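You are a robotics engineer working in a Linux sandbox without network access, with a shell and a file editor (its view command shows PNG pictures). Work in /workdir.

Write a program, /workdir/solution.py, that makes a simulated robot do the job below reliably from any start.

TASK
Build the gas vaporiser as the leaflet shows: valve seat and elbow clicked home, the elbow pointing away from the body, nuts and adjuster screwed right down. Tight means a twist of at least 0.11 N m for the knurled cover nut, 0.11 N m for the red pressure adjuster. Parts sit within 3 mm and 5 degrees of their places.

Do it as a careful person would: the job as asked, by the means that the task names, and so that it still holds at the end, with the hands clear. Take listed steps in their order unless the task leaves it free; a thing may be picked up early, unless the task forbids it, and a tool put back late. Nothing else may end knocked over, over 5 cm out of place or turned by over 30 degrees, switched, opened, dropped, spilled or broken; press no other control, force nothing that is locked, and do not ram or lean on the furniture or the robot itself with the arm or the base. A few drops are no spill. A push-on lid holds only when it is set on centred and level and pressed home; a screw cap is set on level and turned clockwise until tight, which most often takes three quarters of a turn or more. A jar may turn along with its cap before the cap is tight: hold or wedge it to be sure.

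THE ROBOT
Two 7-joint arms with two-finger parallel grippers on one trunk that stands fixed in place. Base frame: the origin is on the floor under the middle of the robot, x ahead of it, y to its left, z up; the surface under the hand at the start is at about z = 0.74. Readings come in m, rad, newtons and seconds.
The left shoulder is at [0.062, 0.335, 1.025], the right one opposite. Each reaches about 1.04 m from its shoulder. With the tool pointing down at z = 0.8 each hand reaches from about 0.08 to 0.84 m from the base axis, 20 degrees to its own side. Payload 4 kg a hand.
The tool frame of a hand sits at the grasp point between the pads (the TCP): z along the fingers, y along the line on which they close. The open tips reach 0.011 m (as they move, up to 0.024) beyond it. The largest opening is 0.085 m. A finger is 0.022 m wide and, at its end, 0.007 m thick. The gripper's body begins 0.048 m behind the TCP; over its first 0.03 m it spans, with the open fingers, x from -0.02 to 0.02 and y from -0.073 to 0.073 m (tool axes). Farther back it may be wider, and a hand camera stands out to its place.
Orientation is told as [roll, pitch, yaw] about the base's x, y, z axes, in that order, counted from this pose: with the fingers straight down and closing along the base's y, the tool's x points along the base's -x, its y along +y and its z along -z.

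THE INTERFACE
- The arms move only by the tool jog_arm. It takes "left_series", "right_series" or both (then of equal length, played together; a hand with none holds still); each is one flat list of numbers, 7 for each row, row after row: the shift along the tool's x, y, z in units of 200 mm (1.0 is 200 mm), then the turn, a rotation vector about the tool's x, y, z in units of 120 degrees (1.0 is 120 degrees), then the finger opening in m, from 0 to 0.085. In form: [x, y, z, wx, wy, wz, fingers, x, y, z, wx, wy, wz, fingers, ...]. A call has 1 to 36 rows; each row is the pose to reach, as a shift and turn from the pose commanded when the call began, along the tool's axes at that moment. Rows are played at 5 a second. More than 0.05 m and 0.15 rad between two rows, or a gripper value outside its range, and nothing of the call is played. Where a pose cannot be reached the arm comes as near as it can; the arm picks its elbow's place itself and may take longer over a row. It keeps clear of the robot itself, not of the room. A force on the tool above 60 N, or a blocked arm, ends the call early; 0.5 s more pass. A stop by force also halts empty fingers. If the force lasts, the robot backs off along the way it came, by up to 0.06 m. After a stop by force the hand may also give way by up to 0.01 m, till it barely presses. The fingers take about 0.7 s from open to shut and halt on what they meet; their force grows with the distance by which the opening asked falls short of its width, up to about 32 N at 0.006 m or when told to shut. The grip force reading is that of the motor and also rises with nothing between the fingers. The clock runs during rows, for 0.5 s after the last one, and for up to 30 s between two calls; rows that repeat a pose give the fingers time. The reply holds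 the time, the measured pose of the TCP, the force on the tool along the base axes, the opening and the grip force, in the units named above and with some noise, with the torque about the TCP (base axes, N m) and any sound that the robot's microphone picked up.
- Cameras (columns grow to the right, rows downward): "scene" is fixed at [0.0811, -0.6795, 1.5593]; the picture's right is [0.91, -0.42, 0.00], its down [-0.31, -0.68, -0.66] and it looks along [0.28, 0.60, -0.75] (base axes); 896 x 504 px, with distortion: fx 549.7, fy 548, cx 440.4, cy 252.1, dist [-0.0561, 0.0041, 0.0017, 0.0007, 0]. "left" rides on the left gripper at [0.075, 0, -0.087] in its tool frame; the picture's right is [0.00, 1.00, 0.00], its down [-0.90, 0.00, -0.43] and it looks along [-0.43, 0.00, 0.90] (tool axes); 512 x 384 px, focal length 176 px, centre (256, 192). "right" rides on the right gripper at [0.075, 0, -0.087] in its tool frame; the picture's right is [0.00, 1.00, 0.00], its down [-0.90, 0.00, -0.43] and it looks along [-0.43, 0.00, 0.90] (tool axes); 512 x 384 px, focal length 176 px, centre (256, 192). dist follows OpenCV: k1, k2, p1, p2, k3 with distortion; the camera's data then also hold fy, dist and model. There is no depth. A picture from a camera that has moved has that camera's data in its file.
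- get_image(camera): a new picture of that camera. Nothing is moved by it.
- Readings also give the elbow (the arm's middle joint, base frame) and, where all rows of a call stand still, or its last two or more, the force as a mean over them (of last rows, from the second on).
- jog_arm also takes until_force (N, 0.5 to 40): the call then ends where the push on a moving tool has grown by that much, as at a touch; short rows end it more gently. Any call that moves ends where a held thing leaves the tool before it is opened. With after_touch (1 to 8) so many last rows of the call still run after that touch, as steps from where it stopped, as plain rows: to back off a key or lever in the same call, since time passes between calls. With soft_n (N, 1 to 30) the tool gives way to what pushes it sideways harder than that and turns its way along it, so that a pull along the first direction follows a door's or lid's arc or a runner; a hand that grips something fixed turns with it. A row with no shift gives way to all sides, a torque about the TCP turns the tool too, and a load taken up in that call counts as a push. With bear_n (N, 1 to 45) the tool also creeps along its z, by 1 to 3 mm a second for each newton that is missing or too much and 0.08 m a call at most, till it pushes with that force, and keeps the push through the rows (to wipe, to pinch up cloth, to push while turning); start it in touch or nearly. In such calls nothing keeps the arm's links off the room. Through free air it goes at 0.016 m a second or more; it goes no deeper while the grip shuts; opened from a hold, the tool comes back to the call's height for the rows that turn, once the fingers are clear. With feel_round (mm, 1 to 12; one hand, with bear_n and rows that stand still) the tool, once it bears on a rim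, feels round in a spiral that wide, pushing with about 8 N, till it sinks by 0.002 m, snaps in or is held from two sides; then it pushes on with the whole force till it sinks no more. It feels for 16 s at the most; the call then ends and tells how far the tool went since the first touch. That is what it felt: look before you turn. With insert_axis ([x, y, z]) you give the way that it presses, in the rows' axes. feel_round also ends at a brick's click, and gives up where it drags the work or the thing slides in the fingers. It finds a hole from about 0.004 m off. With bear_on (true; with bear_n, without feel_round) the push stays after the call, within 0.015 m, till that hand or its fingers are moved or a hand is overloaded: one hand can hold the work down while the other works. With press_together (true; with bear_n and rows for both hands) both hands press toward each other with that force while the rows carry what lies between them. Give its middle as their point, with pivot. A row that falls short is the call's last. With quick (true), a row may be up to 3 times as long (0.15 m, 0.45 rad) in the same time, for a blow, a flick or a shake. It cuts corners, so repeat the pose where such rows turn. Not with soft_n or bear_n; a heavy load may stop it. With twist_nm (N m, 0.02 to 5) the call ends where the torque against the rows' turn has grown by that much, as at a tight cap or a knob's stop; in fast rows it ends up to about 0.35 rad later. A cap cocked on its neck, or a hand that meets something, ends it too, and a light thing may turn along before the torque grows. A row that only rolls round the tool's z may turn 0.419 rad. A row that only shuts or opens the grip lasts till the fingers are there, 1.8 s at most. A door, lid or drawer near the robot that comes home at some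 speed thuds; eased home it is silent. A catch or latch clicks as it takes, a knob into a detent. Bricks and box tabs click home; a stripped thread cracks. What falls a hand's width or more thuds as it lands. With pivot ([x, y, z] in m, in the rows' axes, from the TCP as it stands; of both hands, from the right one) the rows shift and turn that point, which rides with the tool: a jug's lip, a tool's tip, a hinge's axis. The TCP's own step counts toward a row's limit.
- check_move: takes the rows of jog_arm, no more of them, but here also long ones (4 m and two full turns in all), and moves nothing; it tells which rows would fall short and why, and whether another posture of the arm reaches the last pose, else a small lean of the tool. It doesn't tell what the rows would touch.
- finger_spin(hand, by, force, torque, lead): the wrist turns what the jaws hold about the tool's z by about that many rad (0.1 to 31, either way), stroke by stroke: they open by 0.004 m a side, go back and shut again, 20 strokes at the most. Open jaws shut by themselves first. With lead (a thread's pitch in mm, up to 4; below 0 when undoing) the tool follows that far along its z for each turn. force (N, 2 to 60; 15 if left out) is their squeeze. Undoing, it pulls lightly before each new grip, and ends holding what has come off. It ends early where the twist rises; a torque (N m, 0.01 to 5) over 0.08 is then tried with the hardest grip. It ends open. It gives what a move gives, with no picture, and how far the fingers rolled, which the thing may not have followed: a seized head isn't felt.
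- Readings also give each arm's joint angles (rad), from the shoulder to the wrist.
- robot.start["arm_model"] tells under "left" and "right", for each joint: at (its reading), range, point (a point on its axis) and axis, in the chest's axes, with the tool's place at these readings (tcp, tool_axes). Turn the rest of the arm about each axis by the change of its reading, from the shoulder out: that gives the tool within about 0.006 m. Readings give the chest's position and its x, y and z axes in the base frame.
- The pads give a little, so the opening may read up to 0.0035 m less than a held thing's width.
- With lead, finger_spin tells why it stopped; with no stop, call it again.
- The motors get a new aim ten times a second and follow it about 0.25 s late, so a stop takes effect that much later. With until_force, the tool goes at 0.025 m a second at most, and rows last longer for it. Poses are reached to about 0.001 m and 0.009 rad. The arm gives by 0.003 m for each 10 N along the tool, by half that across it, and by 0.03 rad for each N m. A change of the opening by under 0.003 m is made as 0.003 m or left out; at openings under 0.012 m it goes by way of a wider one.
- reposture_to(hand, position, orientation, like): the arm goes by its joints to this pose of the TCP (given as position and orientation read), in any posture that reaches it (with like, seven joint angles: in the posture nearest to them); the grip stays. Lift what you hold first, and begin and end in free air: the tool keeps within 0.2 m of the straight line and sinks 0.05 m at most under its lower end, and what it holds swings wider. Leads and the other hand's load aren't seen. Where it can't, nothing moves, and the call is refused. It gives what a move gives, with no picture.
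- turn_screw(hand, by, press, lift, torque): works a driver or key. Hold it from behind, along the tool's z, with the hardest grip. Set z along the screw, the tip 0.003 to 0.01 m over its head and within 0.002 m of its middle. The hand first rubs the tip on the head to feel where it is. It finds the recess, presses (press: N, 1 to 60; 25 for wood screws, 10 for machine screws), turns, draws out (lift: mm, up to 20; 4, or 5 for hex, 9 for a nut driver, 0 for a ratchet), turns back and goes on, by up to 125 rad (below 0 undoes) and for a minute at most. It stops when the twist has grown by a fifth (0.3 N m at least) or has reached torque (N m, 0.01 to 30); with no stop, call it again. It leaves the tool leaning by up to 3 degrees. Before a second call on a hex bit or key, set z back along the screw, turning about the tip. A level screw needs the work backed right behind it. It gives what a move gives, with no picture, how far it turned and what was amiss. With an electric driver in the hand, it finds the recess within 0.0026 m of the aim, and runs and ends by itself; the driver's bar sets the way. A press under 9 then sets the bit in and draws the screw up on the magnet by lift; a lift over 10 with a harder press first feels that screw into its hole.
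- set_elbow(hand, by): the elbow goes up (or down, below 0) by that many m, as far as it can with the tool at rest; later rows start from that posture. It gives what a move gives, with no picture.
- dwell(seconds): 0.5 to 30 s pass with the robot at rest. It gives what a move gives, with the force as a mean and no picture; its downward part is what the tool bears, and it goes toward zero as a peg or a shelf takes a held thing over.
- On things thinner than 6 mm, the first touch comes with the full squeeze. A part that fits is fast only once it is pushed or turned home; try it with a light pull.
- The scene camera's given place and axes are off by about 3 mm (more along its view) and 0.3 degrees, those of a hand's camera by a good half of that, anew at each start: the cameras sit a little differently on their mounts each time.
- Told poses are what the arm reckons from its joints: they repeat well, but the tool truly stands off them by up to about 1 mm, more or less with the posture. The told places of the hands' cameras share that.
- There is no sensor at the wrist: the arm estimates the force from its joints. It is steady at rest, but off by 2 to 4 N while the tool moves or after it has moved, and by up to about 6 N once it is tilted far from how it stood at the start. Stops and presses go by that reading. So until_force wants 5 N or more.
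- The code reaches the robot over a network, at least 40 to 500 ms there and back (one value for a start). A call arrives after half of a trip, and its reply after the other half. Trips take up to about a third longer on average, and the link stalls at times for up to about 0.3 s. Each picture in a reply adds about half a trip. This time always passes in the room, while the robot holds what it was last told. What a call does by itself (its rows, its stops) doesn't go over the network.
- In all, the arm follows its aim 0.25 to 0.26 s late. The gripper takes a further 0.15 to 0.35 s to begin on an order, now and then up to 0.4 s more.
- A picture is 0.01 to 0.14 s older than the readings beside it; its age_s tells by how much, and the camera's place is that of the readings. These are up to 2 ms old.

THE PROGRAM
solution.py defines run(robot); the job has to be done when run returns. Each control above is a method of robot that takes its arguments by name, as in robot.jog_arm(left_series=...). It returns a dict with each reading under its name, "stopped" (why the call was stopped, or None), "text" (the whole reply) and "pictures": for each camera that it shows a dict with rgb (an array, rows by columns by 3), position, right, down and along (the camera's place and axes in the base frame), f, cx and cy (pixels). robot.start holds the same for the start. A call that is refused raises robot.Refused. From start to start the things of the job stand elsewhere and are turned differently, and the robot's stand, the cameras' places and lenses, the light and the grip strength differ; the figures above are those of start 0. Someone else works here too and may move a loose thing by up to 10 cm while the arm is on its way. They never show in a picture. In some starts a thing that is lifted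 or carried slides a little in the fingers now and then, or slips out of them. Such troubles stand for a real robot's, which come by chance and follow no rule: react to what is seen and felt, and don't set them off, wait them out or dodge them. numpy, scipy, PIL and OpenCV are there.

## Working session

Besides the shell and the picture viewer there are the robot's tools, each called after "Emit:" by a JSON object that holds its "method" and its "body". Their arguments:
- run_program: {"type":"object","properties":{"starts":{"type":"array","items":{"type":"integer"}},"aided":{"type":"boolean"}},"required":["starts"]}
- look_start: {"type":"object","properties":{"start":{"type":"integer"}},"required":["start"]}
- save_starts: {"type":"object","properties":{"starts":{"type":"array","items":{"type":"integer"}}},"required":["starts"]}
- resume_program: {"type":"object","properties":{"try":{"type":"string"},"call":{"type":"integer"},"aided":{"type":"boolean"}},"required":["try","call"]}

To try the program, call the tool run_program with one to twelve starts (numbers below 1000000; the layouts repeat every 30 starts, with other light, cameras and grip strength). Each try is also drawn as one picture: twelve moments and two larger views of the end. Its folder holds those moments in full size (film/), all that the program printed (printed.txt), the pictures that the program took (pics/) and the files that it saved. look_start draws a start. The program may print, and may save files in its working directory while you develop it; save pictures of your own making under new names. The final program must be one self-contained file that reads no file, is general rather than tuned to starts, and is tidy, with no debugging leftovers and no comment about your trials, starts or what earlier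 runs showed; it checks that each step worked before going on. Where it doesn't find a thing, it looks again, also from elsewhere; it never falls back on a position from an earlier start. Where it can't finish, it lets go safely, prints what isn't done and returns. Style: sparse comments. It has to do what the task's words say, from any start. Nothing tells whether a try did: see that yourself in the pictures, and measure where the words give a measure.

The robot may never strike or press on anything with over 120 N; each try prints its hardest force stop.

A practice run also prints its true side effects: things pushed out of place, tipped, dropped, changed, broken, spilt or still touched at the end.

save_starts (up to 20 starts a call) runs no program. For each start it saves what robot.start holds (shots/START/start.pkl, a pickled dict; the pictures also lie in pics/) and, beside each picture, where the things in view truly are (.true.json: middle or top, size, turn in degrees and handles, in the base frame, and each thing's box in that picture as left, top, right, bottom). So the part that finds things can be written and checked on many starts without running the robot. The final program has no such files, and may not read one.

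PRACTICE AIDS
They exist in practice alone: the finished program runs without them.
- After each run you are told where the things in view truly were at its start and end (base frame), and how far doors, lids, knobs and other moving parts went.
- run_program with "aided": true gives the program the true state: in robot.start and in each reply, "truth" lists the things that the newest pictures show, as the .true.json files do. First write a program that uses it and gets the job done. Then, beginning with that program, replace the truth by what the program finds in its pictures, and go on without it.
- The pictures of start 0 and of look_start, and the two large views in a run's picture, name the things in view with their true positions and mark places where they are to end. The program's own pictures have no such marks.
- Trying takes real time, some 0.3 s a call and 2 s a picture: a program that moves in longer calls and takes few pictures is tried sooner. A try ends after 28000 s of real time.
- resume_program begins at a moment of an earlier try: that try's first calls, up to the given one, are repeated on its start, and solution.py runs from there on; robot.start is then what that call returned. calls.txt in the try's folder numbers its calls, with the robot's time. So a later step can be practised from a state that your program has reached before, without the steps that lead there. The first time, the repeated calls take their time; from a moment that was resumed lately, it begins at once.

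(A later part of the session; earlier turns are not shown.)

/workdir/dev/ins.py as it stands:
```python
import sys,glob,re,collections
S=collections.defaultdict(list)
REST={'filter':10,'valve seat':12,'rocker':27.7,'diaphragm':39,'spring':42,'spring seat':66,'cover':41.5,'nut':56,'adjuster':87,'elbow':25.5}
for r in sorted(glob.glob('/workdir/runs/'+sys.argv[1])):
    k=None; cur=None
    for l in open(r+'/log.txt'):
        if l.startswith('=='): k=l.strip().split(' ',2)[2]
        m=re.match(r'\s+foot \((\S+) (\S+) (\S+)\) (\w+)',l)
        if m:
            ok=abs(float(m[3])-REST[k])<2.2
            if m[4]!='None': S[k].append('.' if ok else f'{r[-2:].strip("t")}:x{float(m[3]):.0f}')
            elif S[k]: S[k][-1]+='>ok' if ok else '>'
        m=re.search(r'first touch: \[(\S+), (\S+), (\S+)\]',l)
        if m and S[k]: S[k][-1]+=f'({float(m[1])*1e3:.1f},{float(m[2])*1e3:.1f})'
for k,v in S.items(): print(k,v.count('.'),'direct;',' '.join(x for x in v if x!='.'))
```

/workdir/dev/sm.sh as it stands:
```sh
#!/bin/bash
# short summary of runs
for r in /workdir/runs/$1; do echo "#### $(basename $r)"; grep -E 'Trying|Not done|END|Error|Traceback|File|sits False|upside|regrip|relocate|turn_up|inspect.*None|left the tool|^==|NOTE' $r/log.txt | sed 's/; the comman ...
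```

Emit:
{"method": "run_program", "body": {"starts": [30,31,32,33,34,35,36,37,38,39,41,45], "aided": true}}

```text
start 30: the program ran to its end; ended at 1701 s after 453 calls; force stops 0; side effects: none; picture: runs/021_start30/film.png
truly, at the start (base frame, m): vaporiser body middle [0.485, -0.033, 0.768], turned 178.0 degrees; bronze filter thimble middle [0.462, 0.238, 0.751], turned -157.0 degrees; valve rocker middle [0.517, 0.137, 0.745], turned 85.0 degrees; orange bossed diaphragm middle [0.327, 0.125, 0.749], turned -73.0 degrees; blue main spring middle [0.506, 0.263, 0.755], turned 131.0 degrees; nylon spring seat middle [0.34, 0.285, 0.747], turned -82.0 degrees; black tower cover middle [0.514, -0.27, 0.764], turned -84.0 degrees; brass valve seat middle [0.544, 0.191, 0.748], turned -170.0 degrees; knurled cover nut middle [0.258, -0.066, 0.746], turned 60.0 degrees; knurled cover nut middle [0.292, -0.252, 0.746], turned 112.0 degrees; knurled cover nut middle [0.377, -0.206, 0.746], turned -146.0 degrees; knurled cover nut middle [0.362, -0.435, 0.746], turned 117.0 degrees; red pressure adjuster middle [0.492, -0.163, 0.751], turned -43.0 degrees; green outlet elbow middle [0.5, -0.421, 0.751], turned -121.0 degrees; vaporiser leaflet middle [0.703, -0.13, 0.873], turned -89.0 degrees
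truly, at the end (base frame, m): vaporiser body middle [0.485, -0.034, 0.768], turned 175.0 degrees; orange bossed diaphragm middle [0.49, -0.023, 0.787], turned -79.0 degrees; blue main spring middle [0.49, -0.023, 0.797], turned 96.0 degrees; nylon spring seat middle [0.49, -0.023, 0.813], turned -117.0 degrees; black tower cover middle [0.49, -0.023, 0.806], turned -96.0 degrees; knurled cover nut middle [0.54, 0.018, 0.796], turned 13.0 degrees; knurled cover nut middle [0.532, -0.073, 0.796], turned 104.0 degrees; knurled cover nut middle [0.44, -0.065, 0.796], turned -149.0 degrees; knurled cover nut middle [0.448, 0.027, 0.796], turned 145.0 degrees; red pressure adjuster middle [0.49, -0.023, 0.832], turned -16.0 degrees; green outlet elbow middle [0.397, -0.014, 0.78], turned 175.0 degrees

start 31: the program ran to its end; ended at 1553 s after 437 calls; force stops 0; side effects: none; picture: runs/021_start31/film.png
truly, at the start (base frame, m): vaporiser body middle [0.448, -0.004, 0.768], turned -90.0 degrees; bronze filter thimble middle [0.272, -0.048, 0.751], turned 56.0 degrees; valve rocker middle [0.406, 0.218, 0.745], turned -125.0 degrees; orange bossed diaphragm middle [0.509, 0.211, 0.749], turned 81.0 degrees; blue main spring middle [0.41, 0.134, 0.755], turned -27.0 degrees; nylon spring seat middle [0.412, 0.324, 0.747], turned -174.0 degrees; black tower cover middle [0.484, -0.209, 0.764], turned -84.0 degrees; brass valve seat middle [0.584, 0.057, 0.748], turned 25.0 degrees; knurled cover nut middle [0.304, -0.182, 0.746], turned -67.0 degrees; knurled cover nut middle [0.388, -0.143, 0.746], turned -122.0 degrees; knurled cover nut middle [0.305, -0.245, 0.746], turned -7.0 degrees; knurled cover nut middle [0.402, -0.343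, 0.746], turned 136.0 degrees; red pressure adjuster middle [0.573, -0.035, 0.751], turned 34.0 degrees; green outlet elbow middle [0.529, -0.372, 0.751], turned -166.0 degrees; vaporiser leaflet middle [0.727, 0.05, 0.873], turned -92.0 degrees
truly, at the end (base frame, m): vaporiser body middle [0.449, -0.006, 0.768], turned -91.0 degrees; orange bossed diaphragm middle [0.438, -0.002, 0.787], turned 65.0 degrees; blue main spring middle [0.438, -0.002, 0.797], turned -43.0 degrees; nylon spring seat middle [0.438, -0.002, 0.813], turned 155.0 degrees; black tower cover middle [0.438, -0.001, 0.806], turned -91.0 degrees; knurled cover nut middle [0.393, 0.045, 0.797], turned -64.0 degrees; knurled cover nut middle [0.483, -0.048, 0.796], turned -137.0 degrees; knurled cover nut middle [0.485, 0.044, 0.796], turned 6.0 degrees; knurled cover nut middle [0.391, -0.047, 0.797], turned 171.0 degrees; red pressure adjuster middle [0.438, -0.001, 0.832], turned 52.0 degrees; green outlet elbow middle [0.437, -0.095, 0.78], turned -91.0 degrees

start 32: the program ran to its end; ended at 1515 s after 424 calls; force stops 0; side effects: none; picture: runs/021_start32/film.png
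truly, at the start (base frame, m): vaporiser body middle [0.488, 0.021, 0.768], turned -90.0 degrees; bronze filter thimble middle [0.515, 0.174, 0.751], turned -149.0 degrees; valve rocker middle [0.49, 0.414, 0.745], turned 108.0 degrees; orange bossed diaphragm middle [0.348, 0.19, 0.749], turned 98.0 degrees; blue main spring middle [0.497, 0.241, 0.755], turned -96.0 degrees; nylon spring seat middle [0.483, 0.341, 0.747], turned 161.0 degrees; black tower cover middle [0.65, -0.292, 0.764], turned 29.0 degrees; brass valve seat middle [0.586, 0.093, 0.748], turned -51.0 degrees; knurled cover nut middle [0.391, -0.078, 0.746], turned 85.0 degrees; knurled cover nut middle [0.333, -0.104, 0.746], turned 94.0 degrees; knurled cover nut middle [0.49, -0.152, 0.746], turned 113.0 degrees; knurled cover nut middle [0.405, -0.246, 0.746], turned 79.0 degrees; red pressure adjuster middle [0.59, -0.05, 0.751], turned 90.0 degrees; green outlet elbow middle [0.45, -0.306, 0.751], turned 155.0 degrees; vaporiser leaflet middle [0.721, 0.032, 0.873], turned -88.0 degrees
truly, at the end (base frame, m): vaporiser body middle [0.489, 0.021, 0.768], turned -92.0 degrees; orange bossed diaphragm middle [0.478, 0.026, 0.787], turned 96.0 degrees; blue main spring middle [0.478, 0.025, 0.797], turned -128.0 degrees; nylon spring seat middle [0.478, 0.025, 0.813], turned 130.0 degrees; black tower cover middle [0.478, 0.025, 0.806], turned 88.0 degrees; knurled cover nut middle [0.522, -0.022, 0.796], turned 69.0 degrees; knurled cover nut middle [0.525, 0.07, 0.796], turned 93.0 degrees; knurled cover nut middle [0.433, 0.073, 0.796], turned 130.0 degrees; knurled cover nut middle [0.43, -0.019, 0.796], turned 92.0 degrees; red pressure adjuster middle [0.478, 0.025, 0.832],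 turned 121.0 degrees

start 33: the program ran to its end; ended at 1573 s after 443 calls; force stops 0; side effects: none; picture: runs/021_start33/film.png
truly, at the start (base frame, m): vaporiser body middle [0.514, 0.04, 0.768], turned -92.0 degrees; bronze filter thimble middle [0.609, 0.237, 0.751], turned 152.0 degrees; valve rocker middle [0.659, 0.358, 0.745], turned 72.0 degrees; orange bossed diaphragm middle [0.342, 0.06, 0.749], turned -178.0 degrees; blue main spring middle [0.44, 0.311, 0.755], turned -2.0 degrees; nylon spring seat middle [0.355, 0.239, 0.747], turned -144.0 degrees; black tower cover middle [0.565, -0.167, 0.764], turned 140.0 degrees; brass valve seat middle [0.547, 0.228, 0.748], turned 89.0 degrees; knurled cover nut middle [0.447, -0.095, 0.746], turned 35.0 degrees; knurled cover nut middle [0.348, -0.141, 0.746], turned -16.0 degrees; knurled cover nut middle [0.291, -0.178, 0.746], turned 130.0 degrees; knurled cover nut middle [0.333, -0.266, 0.746], turned -84.0 degrees; red pressure adjuster middle [0.626, -0.007, 0.751], turned -5.0 degrees; green outlet elbow middle [0.468, -0.296, 0.751], turned -59.0 degrees; vaporiser leaflet middle [0.802, 0.062, 0.873], turned -84.0 degrees
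truly, at the end (base frame, m): vaporiser body middle [0.514, 0.039, 0.768], turned -93.0 degrees; orange bossed diaphragm middle [0.503, 0.044, 0.787], turned -166.0 degrees; blue main spring middle [0.503, 0.044, 0.797], turned -50.0 degrees; nylon spring seat middle [0.503, 0.044, 0.813], turned -161.0 degrees; black tower cover middle [0.503, 0.044, 0.806], turned 177.0 degrees; knurled cover nut middle [0.546, -0.004, 0.796], turned 19.0 degrees; knurled cover nut middle [0.459, 0.092, 0.797], turned -10.0 degrees; knurled cover nut middle [0.551, 0.088, 0.796], turned 127.0 degrees; knurled cover nut middle [0.455, 0.0, 0.797], turned -74.0 degrees; red pressure adjuster middle [0.503, 0.044, 0.832], turned 11.0 degrees; green outlet elbow middle [0.498, -0.05, 0.78], turned -93.0 degrees

start 34: the program ran to its end; ended at 1486 s after 401 calls; force stops 0; side effects: none; picture: runs/021_start34/film.png
truly, at the start (base frame, m): vaporiser body middle [0.519, 0.017, 0.768], turned -80.0 degrees; bronze filter thimble middle [0.333, 0.321, 0.751], turned 50.0 degrees; valve rocker middle [0.326, 0.218, 0.745], turned -39.0 degrees; orange bossed diaphragm middle [0.616, 0.333, 0.749], turned -86.0 degrees; blue main spring middle [0.336, -0.066, 0.755], turned 20.0 degrees; nylon spring seat middle [0.417, 0.251, 0.747], turned -12.0 degrees; black tower cover middle [0.52, -0.238, 0.764], turned -91.0 degrees; brass valve seat middle [0.536, 0.168, 0.748], turned -143.0 degrees; knurled cover nut middle [0.399, -0.065, 0.746], turned 55.0 degrees; knurled cover nut middle [0.332, -0.218, 0.746], turned 88.0 degrees; knurled cover nut middle [0.371, -0.142, 0.746], turned 106.0 degrees; knurled cover nut middle [0.419, -0.253, 0.746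], turned -82.0 degrees; red pressure adjuster middle [0.64, -0.128, 0.751], turned 144.0 degrees; green outlet elbow middle [0.62, -0.307, 0.751], turned -66.0 degrees; vaporiser leaflet middle [0.801, -0.041, 0.873], turned -89.0 degrees
truly, at the end (base frame, m): vaporiser body middle [0.52, 0.014, 0.768], turned -84.0 degrees; orange bossed diaphragm middle [0.509, 0.016, 0.787], turned -124.0 degrees; blue main spring middle [0.509, 0.016, 0.797], turned 11.0 degrees; nylon spring seat middle [0.509, 0.016, 0.813], turned -36.0 degrees; black tower cover middle [0.509, 0.016, 0.806], turned -84.0 degrees; knurled cover nut middle [0.559, -0.024, 0.796], turned 30.0 degrees; knurled cover nut middle [0.468, -0.034, 0.796], turned 112.0 degrees; knurled cover nut middle [0.458, 0.057, 0.796], turned 111.0 degrees; knurled cover nut middle [0.549, 0.067, 0.796], turned -80.0 degrees; red pressure adjuster middle [0.509, 0.016, 0.832], turned 168.0 degrees; green outlet elbow middle [0.519, -0.077, 0.78], turned -83.0 degrees

start 35: the program ran to its end; ended at 1485 s after 408 calls; force stops 0; side effects: none; picture: runs/021_start35/film.png
truly, at the start (base frame, m): vaporiser body middle [0.422, -0.019, 0.768], turned -84.0 degrees; bronze filter thimble middle [0.302, 0.428, 0.751], turned 145.0 degrees; valve rocker middle [0.491, 0.15, 0.745], turned -30.0 degrees; orange bossed diaphragm middle [0.333, 0.18, 0.749], turned -141.0 degrees; blue main spring middle [0.501, 0.243, 0.755], turned 158.0 degrees; nylon spring seat middle [0.542, 0.3, 0.747], turned 160.0 degrees; black tower cover middle [0.536, -0.209, 0.764], turned -78.0 degrees; brass valve seat middle [0.561, 0.155, 0.748], turned 90.0 degrees; knurled cover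 nut middle [0.289, -0.098, 0.746], turned -157.0 degrees; knurled cover nut middle [0.267, -0.184, 0.746], turned -115.0 degrees; knurled cover nut middle [0.335, -0.184, 0.746], turned -13.0 degrees; knurled cover nut middle [0.308, -0.249, 0.746], turned -67.0 degrees; red pressure adjuster middle [0.534, 0.031, 0.751], turned -118.0 degrees; green outlet elbow middle [0.418, -0.257, 0.751], turned 90.0 degrees; vaporiser leaflet middle [0.74, -0.047, 0.873], turned -96.0 degrees
truly, at the end (base frame, m): vaporiser body middle [0.421, -0.019, 0.768], turned -86.0 degrees; orange bossed diaphragm middle [0.41, -0.015, 0.787], turned -152.0 degrees; blue main spring middle [0.409, -0.015, 0.797], turned 116.0 degrees; nylon spring seat middle [0.409, -0.015, 0.813], turned 118.0 degrees; black tower cover middle [0.41, -0.015, 0.806], turned -86.0 degrees; knurled cover nut middle [0.459, -0.058, 0.796], turned 172.0 degrees; knurled cover nut middle [0.452, 0.034, 0.796], turned -116.0 degrees; knurled cover nut middle [0.36, 0.027, 0.796], turned -6.0 degrees; knurled cover nut middle [0.367, -0.065, 0.796], turned -62.0 degrees; red pressure adjuster middle [0.41, -0.015, 0.832], turned -111.0 degrees; green outlet elbow middle [0.416, -0.109, 0.78], turned -86.0 degrees

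start 36: the program ran to its end; ended at 1612 s after 435 calls; force stops 0; side effects: none; picture: runs/021_start36/film.png
truly, at the start (base frame, m): vaporiser body middle [0.557, 0.157, 0.768], turned -84.0 degrees; bronze filter thimble middle [0.47, 0.549, 0.751], turned -140.0 degrees; valve rocker middle [0.495, 0.312, 0.745], turned -152.0 degrees; orange bossed diaphragm middle [0.355, 0.079, 0.749], turned 45.0 degrees; blue main spring middle [0.526, 0.385, 0.755], turned -80.0 degrees; nylon spring seat middle [0.354, 0.337, 0.747], turned 77.0 degrees; black tower cover middle [0.676, -0.169, 0.764], turned -82.0 degrees; brass valve seat middle [0.562, 0.305, 0.748], turned 54.0 degrees; knurled cover nut middle [0.572, -0.021, 0.746], turned -138.0 degrees; knurled cover nut middle [0.568, -0.094, 0.746], turned 16.0 degrees; knurled cover nut middle [0.477, -0.132, 0.746], turned -156.0 degrees; knurled cover nut middle [0.54, -0.212, 0.746], turned -48.0 degrees; red pressure adjuster middle [0.502, 0.048, 0.751], turned 97.0 degrees; green outlet elbow middle [0.599, -0.304, 0.751], turned 144.0 degrees; vaporiser leaflet middle [0.791, 0.153, 0.873], turned -97.0 degrees
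truly, at the end (base frame, m): vaporiser body middle [0.558, 0.157, 0.768], turned -86.0 degrees; nylon spring seat middle [0.546, 0.16, 0.813], turned 52.0 degrees; black tower cover middle [0.546, 0.16, 0.806], turned 4.0 degrees; knurled cover nut middle [0.595, 0.118, 0.796], turned -154.0 degrees; knurled cover nut middle [0.588, 0.209, 0.796], turned -141.0 degrees; knurled cover nut middle [0.503, 0.111, 0.796], turned -51.0 degrees; red pressure adjuster middle [0.546, 0.16, 0.832], turned 149.0 degrees

start 37: the program ran to its end; ended at 1678 s after 486 calls; force stops 0; side effects: none; picture: runs/021_start37/film.png
truly, at the start (base frame, m): vaporiser body middle [0.473, 0.101, 0.768], turned -91.0 degrees; bronze filter thimble middle [0.47, 0.371, 0.751], turned -45.0 degrees; valve rocker middle [0.408, 0.53, 0.745], turned -141.0 degrees; orange bossed diaphragm middle [0.27, 0.083, 0.749], turned -96.0 degrees; blue main spring middle [0.562, 0.269, 0.755], turned -31.0 degrees; nylon spring seat middle [0.359, 0.265, 0.747], turned -28.0 degrees; black tower cover middle [0.521, -0.107, 0.764], turned 25.0 degrees; brass valve seat middle [0.503, 0.28, 0.748], turned 49.0 degrees; knurled cover nut middle [0.367, 0.002, 0.746], turned -37.0 degrees; knurled cover nut middle [0.334, -0.121, 0.746], turned 71.0 degrees; knurled cover nut middle [0.403, -0.199, 0.746], turned -32.0 degrees; knurled cover nut middle [0.485, -0.228, 0.746], turned -138.0 degrees; red pressure adjuster middle [0.561, 0.0, 0.751], turned 80.0 degrees; green outlet elbow middle [0.468, -0.327, 0.751], turned 4.0 degrees; vaporiser leaflet middle [0.737, -0.003, 0.873], turned -90.0 degrees
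truly, at the end (base frame, m): vaporiser body middle [0.475, 0.101, 0.768], turned -93.0 degrees; nylon spring seat middle [0.464, 0.106, 0.813], turned -47.0 degrees; black tower cover middle [0.464, 0.106, 0.806], turned 87.0 degrees; knurled cover nut middle [0.508, 0.057, 0.796], turned -44.0 degrees; knurled cover nut middle [0.421, 0.154, 0.796], turned 75.0 degrees; knurled cover nut middle [0.513, 0.149, 0.796], turned -14.0 degrees; knurled cover nut middle [0.416, 0.063, 0.796], turned -133.0 degrees; red pressure adjuster middle [0.464, 0.106, 0.832], turned 95.0 degrees; green outlet elbow middle [0.46, 0.013, 0.78], turned -90.0 degrees

start 38: the program ran to its end; ended at 1554 s after 424 calls; force stops 0; side effects: none; picture: runs/021_start38/film.png
truly, at the start (base frame, m): vaporiser body middle [0.567, -0.004, 0.768], turned -90.0 degrees; bronze filter thimble middle [0.554, 0.163, 0.751], turned 73.0 degrees; valve rocker middle [0.415, 0.33, 0.745], turned 68.0 degrees; orange bossed diaphragm middle [0.414, 0.166, 0.749], turned -111.0 degrees; blue main spring middle [0.654, 0.307, 0.755], turned 150.0 degrees; nylon spring seat middle [0.598, 0.202, 0.747], turned -67.0 degrees; black tower cover middle [0.602, -0.208, 0.764], turned -95.0 degrees; brass valve seat middle [0.663, 0.171, 0.748], turned -86.0 degrees; knurled cover nut middle [0.448, -0.097, 0.746], turned -99.0 degrees; knurled cover nut middle [0.372, -0.073, 0.746], turned 97.0 degrees; knurled cover nut middle [0.376, -0.221, 0.746], turned 74.0 degrees; knurled cover nut middle [0.495, -0.265, 0.746], turned -26.0 degrees; red pressure adjuster middle [0.647, 0.018, 0.751], turned 118.0 degrees; green outlet elbow middle [0.606, -0.372, 0.751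], turned 0.0 degrees; vaporiser leaflet middle [0.815, 0.013, 0.873], turned -92.0 degrees
truly, at the end (base frame, m): vaporiser body middle [0.567, -0.003, 0.768], turned -91.0 degrees; orange bossed diaphragm middle [0.556, 0.001, 0.787], turned -113.0 degrees; blue main spring middle [0.556, 0.001, 0.797], turned 119.0 degrees; nylon spring seat middle [0.556, 0.002, 0.813], turned -83.0 degrees; black tower cover middle [0.556, 0.002, 0.806], turned -91.0 degrees; knurled cover nut middle [0.601, -0.046, 0.797], turned -112.0 degrees; knurled cover nut middle [0.511, 0.048, 0.796], turned 98.0 degrees; knurled cover nut middle [0.509, -0.044, 0.797], turned 99.0 degrees; knurled cover nut middle [0.603, 0.046, 0.796], turned -12.0 degrees; red pressure adjuster middle [0.556, 0.002, 0.832], turned 122.0 degrees

start 39: the program ran to its end; ended at 1920 s after 656 calls; force stops 0; side effects: none; picture: runs/021_start39/film.png
truly, at the start (base frame, m): vaporiser body middle [0.467, 0.096, 0.768], turned -90.0 degrees; bronze filter thimble middle [0.5, 0.22, 0.751], turned 59.0 degrees; valve rocker middle [0.4, 0.31, 0.745], turned 109.0 degrees; orange bossed diaphragm middle [0.308, 0.153, 0.749], turned 95.0 degrees; blue main spring middle [0.498, 0.409, 0.755], turned 94.0 degrees; nylon spring seat middle [0.311, 0.42, 0.747], turned -65.0 degrees; black tower cover middle [0.52, -0.133, 0.764], turned 176.0 degrees; brass valve seat middle [0.596, 0.192, 0.748], turned -88.0 degrees; knurled cover nut middle [0.423, -0.065, 0.746], turned -141.0 degrees; knurled cover nut middle [0.375, -0.037, 0.746], turned 100.0 degrees; knurled cover nut middle [0.332, -0.155, 0.746], turned -66.0 degrees; knurled cover nut middle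 [0.379, -0.238, 0.746], turned 150.0 degrees; red pressure adjuster middle [0.583, 0.085, 0.751], turned -29.0 degrees; green outlet elbow middle [0.478, -0.291, 0.756], turned -40.0 degrees; vaporiser leaflet middle [0.72, 0.129, 0.873], turned -89.0 degrees
truly, at the end (base frame, m): vaporiser body middle [0.466, 0.096, 0.768], turned -92.0 degrees; nylon spring seat middle [0.454, 0.1, 0.813], turned -112.0 degrees; black tower cover middle [0.455, 0.1, 0.806], turned 178.0 degrees; knurled cover nut middle [0.499, 0.053, 0.796], turned -142.0 degrees; knurled cover nut middle [0.41, 0.147, 0.796], turned -98.0 degrees; knurled cover nut middle [0.502, 0.145, 0.796], turned -71.0 degrees; knurled cover nut middle [0.407, 0.055, 0.796], turned 158.0 degrees; red pressure adjuster middle [0.455, 0.1, 0.832], turned -28.0 degrees; green outlet elbow middle [0.452, 0.006, 0.78], turned -92.0 degrees

start 41: the program ran to its end; ended at 1742 s after 457 calls; force stops 0; side effects: none; picture: runs/021_start41/film.png
truly, at the start (base frame, m): vaporiser body middle [0.562, -0.03, 0.768], turned -59.0 degrees; bronze filter thimble middle [0.75, 0.204, 0.751], turned -177.0 degrees; valve rocker middle [0.462, 0.207, 0.745], turned -176.0 degrees; orange bossed diaphragm middle [0.754, 0.32, 0.749], turned 103.0 degrees; blue main spring middle [0.737, 0.01, 0.755], turned -166.0 degrees; nylon spring seat middle [0.628, 0.178, 0.747], turned -21.0 degrees; black tower cover middle [0.692, -0.354, 0.764], turned -127.0 degrees; brass valve seat middle [0.71, 0.125, 0.748], turned -151.0 degrees; knurled cover nut middle [0.423, -0.119, 0.746], turned 142.0 degrees; knurled cover nut middle [0.402, -0.171, 0.746], turned 107.0 degrees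; knurled cover nut middle [0.457, -0.254, 0.746], turned -110.0 degrees; knurled cover nut middle [0.395, -0.261, 0.746], turned -64.0 degrees; red pressure adjuster middle [0.657, -0.209, 0.751], turned 106.0 degrees; green outlet elbow middle [0.451, -0.385, 0.751], turned -7.0 degrees
truly, at the end (base frame, m): vaporiser body middle [0.563, -0.031, 0.768], turned -60.0 degrees; orange bossed diaphragm middle [0.551, -0.033, 0.787], turned 74.0 degrees; blue main spring middle [0.551, -0.032, 0.797], turned -179.0 degrees; nylon spring seat middle [0.551, -0.032, 0.813], turned -50.0 degrees; black tower cover middle [0.551, -0.033, 0.806], turned -150.0 degrees; knurled cover nut middle [0.614, -0.05, 0.796], turned 128.0 degrees; knurled cover nut middle [0.488, -0.016, 0.796], turned 106.0 degrees; knurled cover nut middle [0.568, 0.03, 0.796], turned -95.0 degrees; knurled cover nut middle [0.534, -0.096, 0.797], turned -64.0 degrees; red pressure adjuster middle [0.551, -0.033, 0.832], turned 123.0 degrees; green outlet elbow middle [0.598, -0.114, 0.78], turned -60.0 degrees

start 45: the program ran to its end; ended at 1612 s after 437 calls; force stops 0; side effects: none; picture: runs/021_start45/film.png
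truly, at the start (base frame, m): vaporiser body middle [0.517, -0.119, 0.768], turned -86.0 degrees; bronze filter thimble middle [0.649, 0.284, 0.751], turned -119.0 degrees; valve rocker middle [0.658, 0.117, 0.745], turned -154.0 degrees; orange bossed diaphragm middle [0.517, 0.272, 0.749], turned 49.0 degrees; blue main spring middle [0.522, 0.021, 0.755], turned 150.0 degrees; nylon spring seat middle [0.426, 0.017, 0.747], turned 92.0 degrees; black tower cover middle [0.631, -0.315, 0.764], turned -73.0 degrees; brass valve seat middle [0.664, -0.031, 0.748], turned 29.0 degrees; knurled cover nut middle [0.526, -0.28, 0.746], turned 113.0 degrees; knurled cover nut middle [0.398, -0.237, 0.746], turned -169.0 degrees; knurled cover nut middle [0.545, -0.416, 0.746], turned -155.0 degrees; knurled cover nut middle [0.428, -0.375, 0.746], turned 64.0 degrees; red pressure adjuster middle [0.679, -0.146, 0.751], turned -67.0 degrees; green outlet elbow middle [0.673, -0.499, 0.751], turned 168.0 degrees; vaporiser leaflet middle [0.859, -0.111, 0.873], turned -94.0 degrees
truly, at the end (base frame, m): vaporiser body middle [0.517, -0.119, 0.768], turned -91.0 degrees; orange bossed diaphragm middle [0.505, -0.116, 0.787], turned 3.0 degrees; blue main spring middle [0.505, -0.116, 0.797], turned 134.0 degrees; nylon spring seat middle [0.505, -0.116, 0.813], turned 91.0 degrees; black tower cover middle [0.505, -0.115, 0.806], turned -91.0 degrees; knurled cover nut middle [0.46, -0.068, 0.796], turned 128.0 degrees; knurled cover nut middle [0.55, -0.162, 0.796], turned 170.0 degrees; knurled cover nut middle [0.458, -0.16, 0.796], turned -153.0 degrees; knurled cover nut middle [0.552, -0.07, 0.796], turned 87.0 degrees; red pressure adjuster middle [0.505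, -0.115, 0.832], turned -51.0 degrees; green outlet elbow middle [0.503, -0.209, 0.78], turned -90.0 degrees
```

```bash
cd /workdir && bash dev/sm.sh '021*' 14 130; python dev/ins.py '021*' | tail -20
```

```text
#### 021_start30
== 104.1 filter
Trying again: the fingers missed the filter
== 119.9 filter
  inspect left None v16 for filter upright [0.463 0.239] s0.82 v15 err(74.6 28.9) tilt0
  inspect left None v17 for filter upright [ 0.422 -0.066] s0.26 v4 err(33.9 -275.6) tilt0
== 922.0 nut
  relocate
  upside_down False
== 1184.4 nut
  upside_down False
== 1602.6 elbow
  turn_up
END 1700.5 done 13 real 1556
#### 021_start31
== 230.6 spring
Trying again: the spring has slid in the fingers
== 1467.5 elbow
  turn_up
END 1553.3 done 13 real 1470
#### 021_start32
== 84.2 filter
Trying again: the fingers missed the filter
== 95.3 filter
  inspect left None v16 for filter upright [0.514 0.173] s0.83 v15 err(-75.5 10.2) tilt0
== 1419.2 elbow
  turn_up
END 1515.2 done 13 real 1505
#### 021_start33
== 85.5 filter
Trying again: the fingers missed the filter
== 97.0 filter
  inspect left None v16 for filter upright [0.609 0.236] s0.72 v15 err(-52.9 -35.2) tilt0
== 246.6 spring
Trying again: the spring has slid in the fingers
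== 1477.6 elbow
  turn_up
END 1572.7 done 13 real 1444
#### 021_start34
== 1394.8 elbow
  turn_up
END 1486.2 done 13 real 1433
#### 021_start35
== 1406.0 elbow
  turn_up
END 1484.8 done 13 real 1469
#### 021_start36
== 297.4 cover
  relocate
== 1513.8 elbow
  turn_up
END 1611.6 done 13 real 1542
#### 021_start37
== 188.8 rocker
      263.7 jog_arm   heard: thud / stopped in row 6 (left hand): the held thing left the tool
  NOTE fell_in False
Trying again: the rocker slipped out of the fingers
== 651.6 nut
      667.8 jog_arm   heard: thud / stopped in row 5 (left hand): the held thing left the tool
  NOTE fell_in False
Trying again: the nut slipped out of the fingers
== 669.1 nut
  upside_down False
      685.3 jog_arm   stopped in row 3 (left hand): the held thing left the tool
  NOTE fell_in False
Trying again: the nut slipped out of the fingers
== 686.6 nut
...
  turn_up
END 1677.8 done 13 real 1564
#### 021_start38
== 1042.1 nut
Trying again: the fingers missed the nut
== 1055.8 nut
  inspect right None v63 for nut upright [ 0.375 -0.221] s0.76 v62 err(38.2 43.1) tilt0
== 1466.2 elbow
  turn_up
END 1554.0 done 13 real 1515
#### 021_start39
== 121.8 valve seat
      134.7 jog_arm   stopped in row 2 (left hand): the held thing left the tool
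  NOTE fell_in False
Trying again: the valve seat slipped out of the fingers
== 135.9 valve seat
  upside_down False
== 335.3 nut
      349.3 jog_arm   stopped in row 1 (left hand): the held thing left the tool
  NOTE fell_in False
Trying again: the nut slipped out of the fingers
== 350.5 nut
  upside_down False
== 587.0 nut
  upside_down True
...
== 1874.4 elbow
END 1919.9 done 13 real 1693
#### 021_start41
== 186.5 rocker
Trying again: the fingers missed the rocker
== 207.0 rocker
  inspect right None v26 for rocker upright [0.462 0.206] s0.59 v25 err(-26.6 -55.9) tilt0
  relocate
== 331.6 spring
  relocate
== 1638.3 elbow
  turn_up
END 1741.8 done 13 real 1582
#### 021_start45
== 1483.0 elbow
  turn_up
  relocate
  turn_up
END 1611.9 done 13 real 1547
filter 10 direct; 30:x16>ok .>ok(-0.6,0.2)>ok
valve seat 10 direct; 33:x16>ok 38:x16>ok
rocker 12 direct; 
diaphragm 11 direct; 41:x41>ok
spring 12 direct; 
spring seat 11 direct; 33:x72>(-0.7,2.9)>ok
cover 12 direct; 
nut 48 direct; 
adjuster 12 direct; 
elbow 5 direct; 31:x36>ok 32:x36>(0.3,-0.2)>ok 34:x36>(-1.8,-1.5)>ok 35:x36>(-1.3,-1.0)>ok 36:x36>ok 41:x36>(-0.9,0.6)>ok 45:x36>(-0.6,0.2)>ok
```

```bash
cd /workdir && bash dev/sm.sh '021_start39' 60 150 | sed -n 14,60p; bash dev/sm.sh '021_start37' 60 150 | sed -n 14,30p; grep -h "sits" runs/021*/log.txt | awk '{print $2}' | sort | uniq -c; grep -c snap runs/021*/log.txt | tr '\n' ' '; ls runs/021_start39
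```

```text
== 587.0 nut
  upside_down True
  turn_up
  turn_up
  relocate
  turn_up
      674.5 jog_arm   stopped in row 1 (right hand): the held thing left the tool
Trying again: the nut slipped out of the fingers
== 675.8 nut
  NOTE stray nut v69 s0.62 at(162.6 -124.4 9.5) tilt57 truth(162.2 -124.5 9.0) tilt55
  NOTE stray nut v72 s0.65 at(158.8 -123.8 9.5) tilt57 truth(158.5 -123.8 9.0) tilt55
  NOTE retrieve
  upside_down True
  turn_up
  relocate
Trying again: the right arm does not reach its pose
== 768.0 nut
  inspect right None v78 for nut upside down [ 0.324 -0.049] s0.53 v76 err(-0.7 -0.0) tilt55
  NOTE stray nut v79 s0.70 at(152.7 -125.0 9.2) tilt59 truth(152.0 -124.9 9.0) tilt55
  NOTE retrieve
  upside_down True
  turn_up
  upside_down True
  turn_up
  turn_up
  relocate
  turn_up
  upside_down False
== 1201.2 nut
  upside_down False
== 1439.0 nut
  upside_down False
== 1874.4 elbow
END 1919.9 done 13 real 1693
Trying again: the nut slipped out of the fingers
== 686.6 nut
  upside_down False
== 930.5 nut
  upside_down False
== 1171.9 nut
  upside_down False
== 1583.5 elbow
  turn_up
END 1677.8 done 13 real 1564
     96 True
runs/021_start30/log.txt:2 runs/021_start31/log.txt:2 runs/021_start32/log.txt:2 runs/021_start33/log.txt:2 runs/021_start34/log.txt:2 runs/021_start35/log.txt:2 runs/021_start36/log.txt:2 runs/021_start37/log.txt:2 runs/021_start38/log.txt:2 runs/021_start39/log.txt:2 runs/021_start41/log.txt:2 runs/021_start45/log.txt:2 calls.txt
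film
film.png
log.txt
pics
printed.txt
solution.py
strays.pkl
trace.txt
views
```

View /workdir/runs/021_start39/film.png

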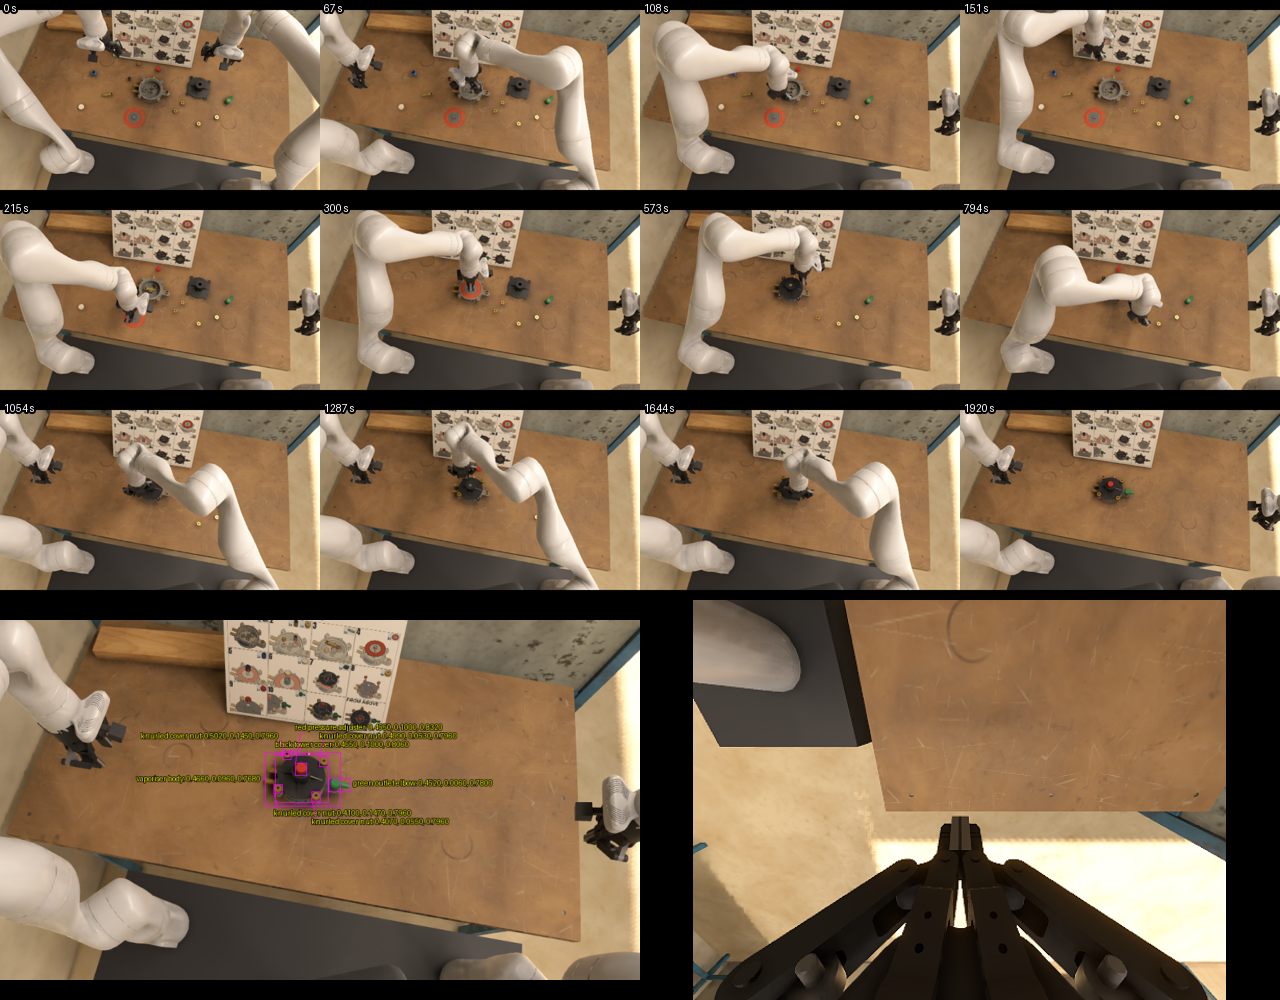

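```bash
cd /workdir && awk '/^== 587.0/,/^== 1201/' runs/021_start39/log.txt | grep -v "body v\|hand v\|finger_spin" | cut -c1-170; grep -h -B1 "upside_down" runs/0[12][0189]*/log.txt | grep -A1 inspect | grep -v "^--" | paste - - | awk '{print $3,$4,$(NF-2),$NF}' | sort | uniq -c
```

```text
== 587.0 nut
  inspect left nut upright [ 0.344 -0.053] s0.71 v62 err(-0.2 0.0) tilt180
  upside_down True
  turn_up
  set_down
  inspect right nut lying [ 0.346 -0.054] s0.61 v65 err(-0.2 -0.6) tilt90
  turn_up
  relocate
  set_down
  inspect right nut lying [ 0.349 -0.075] s0.60 v67 err(-0.6 -0.6) tilt90
  turn_up
  set_down
      674.5 jog_arm   stopped in row 1 (right hand): the held thing left the tool; the commanded pose is now the measured one | 
Trying again: the nut slipped out of the fingers
== 675.8 nut
  NOTE stray nut v69 s0.62 at(162.6 -124.4 9.5) tilt57 truth(162.2 -124.5 9.0) tilt55
  NOTE stray nut v72 s0.65 at(158.8 -123.8 9.5) tilt57 truth(158.5 -123.8 9.0) tilt55
  NOTE retrieve
  set_down
  inspect left nut upright [ 0.324 -0.049] s0.53 v76 err(-0.7 -0.0) tilt55
  upside_down True
  turn_up
  relocate
Trying again: the right arm does not reach its pose
== 768.0 nut
  inspect right None v78 for nut upside down [ 0.324 -0.049] s0.53 v76 err(-0.7 -0.0) tilt55
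  NOTE stray nut v79 s0.70 at(152.7 -125.0 9.2) tilt59 truth(152.0 -124.9 9.0) tilt55
  NOTE retrieve
  set_down
  inspect left nut upright [ 0.325 -0.05 ] s0.50 v83 err(-1.2 0.4) tilt55
  upside_down True
  turn_up
  set_down
  inspect right nut upright [ 0.335 -0.05 ] s0.79 v86
  upside_down True
  turn_up
  set_down
  inspect right nut lying [ 0.337 -0.047] s0.61 v89 err(-0.3 -0.2) tilt90
  turn_up
  relocate
  set_down
  inspect right nut lying [ 0.324 -0.049] s0.62 v91 err(-0.1 -0.0) tilt90
  turn_up
  set_down
  inspect right nut upright [ 0.324 -0.051] s0.75 v93 err(-0.9 -0.6) tilt0
  upside_down False
    foot (-45.8 -46.3 56.1) True
== 1201.2 nut
      8 adjuster upright tilt0 False
     12 adjuster upright tilt60 False
      1 adjuster upright tilt60 True
     53 nut upright tilt0 False
      2 nut upright tilt180 True
      2 nut upright tilt55 True
      1 nut upright v86 True
      2 spring seat tilt0 False
      6 valve seat tilt0 False
```

```bash
cd /workdir && grep -l "adjuster upright.*tilt60" runs/*/log.txt; f=$(grep -l "adjuster upright.*tilt60" runs/*/log.txt | head -1); awk '/^== .* adjuster/{p=1} p' $f | grep -v "body v\|finger_spin" | cut -c1-150 | head -40; echo; grep -h "inspect\|NOTE stray" runs/0{16,17,18,19,20,21}*/log.txt | grep -v None | sed -E 's/.*(filter|valve seat|rocker|diaphragm|spring seat|spring|cover|nut|adjuster|elbow) .*tilt([0-9]+)$/\1 \2/' | grep -v "^ " | awk '{t=$NF; $NF=""; if (t>8 && (t<82||t>98) && t<172) print $0, int(t/5+0.5)*5}' | sort | uniq -c
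```

```text
runs/018_start1/log.txt
runs/018_start2/log.txt
runs/018_start5/log.txt
== 2490.5 adjuster
  inspect right adjuster upright [ 0.573 -0.035] s0.65 v320 err(0.1 -0.3) tilt0
    hand v321 (-0.1 0.0 35.7) d(0.2 0.3) s0.72
NOTE forced drop at (20.5 -1.4 148.9)
Trying again: forced
== 2513.9 adjuster
  NOTE stray adjuster v323 s0.74 at(39.4 8.6 54.0) tilt64 truth(39.8 7.5 53.0) tilt60
  NOTE retrieve
  set_down
      2541.9 jog_arm   stopped in row 3 (left hand): the held thing left the tool; the commanded pose is now the measured one | 
Trying again: the adjuster slipped out of the fingers
== 2541.9 adjuster
  NOTE stray adjuster v327 None truth(39.2 11.6 53.0) tilt60
  NOTE stray adjuster v352 s0.68 at(40.6 11.0 53.3) tilt59 truth(39.3 9.9 53.0) tilt60
  NOTE stray adjuster v355 s0.52 at(46.2 16.5 53.8) tilt49 truth(39.3 11.6 53.0) tilt60
  NOTE retrieve
  set_down
  inspect left adjuster upright [ 0.523 -0.072] s0.52 v359 err(1.6 -4.5) tilt60
  upside_down False
    hand v361 (0.2 0.0 34.8) d(0.3 0.7) s0.61
    hand v362 (0.2 0.7 34.8) d(0.1 0.0) s0.55
    hand v363 (0.2 0.7 34.8) d(0.3 -0.0) s0.55
    foot (0.1 -0.4 82.1) False
    hand v364 (0.2 0.7 34.8) d(0.3 -0.1) s0.57
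    hand v365 (0.2 0.7 34.8) d(0.5 -0.2) s0.58
    foot (-0.0 -0.2 81.9) False
    hand v366 (0.2 0.7 34.8) d(0.1 0.0) s0.57
    hand v367 (0.2 0.7 34.8) d(0.5 -0.2) s0.56
    foot (-0.5 0.2 82.0) False
Trying again: the adjuster does not go in
  set_down
== 2762.3 adjuster
  inspect left adjuster upright [ 0.519 -0.076] s0.55 v370 err(0.8 -4.3) tilt60
  upside_down False
    hand v372 (-0.0 0.0 35.1) d(1.1 0.6) s0.64
    hand v373 (-0.0 0.6 35.1) d(1.0 -0.0) s0.63
    hand v374 (-0.0 0.6 35.1) d(1.2 -0.1) s0.62
    foot (0.1 0.2 82.2) False
    hand v375 (-0.0 0.6 35.1) d(1.0 0.0) s0.65
    hand v376 (-0.0 0.6 35.1) d(1.2 -0.1) s0.64

     18 adjuster  60
      1 cover  10
      2 cover  30
      2 cover  35
      5 diaphragm  25
      4 diaphragm  40
      2 diaphragm  45
      2 diaphragm  50
      2 elbow  135
      2 filter  50
      1 nut  20
      5 nut  55
      9 rocker  10
      1 rocker  45
      1 valve seat  30
      1 valve seat  60
```

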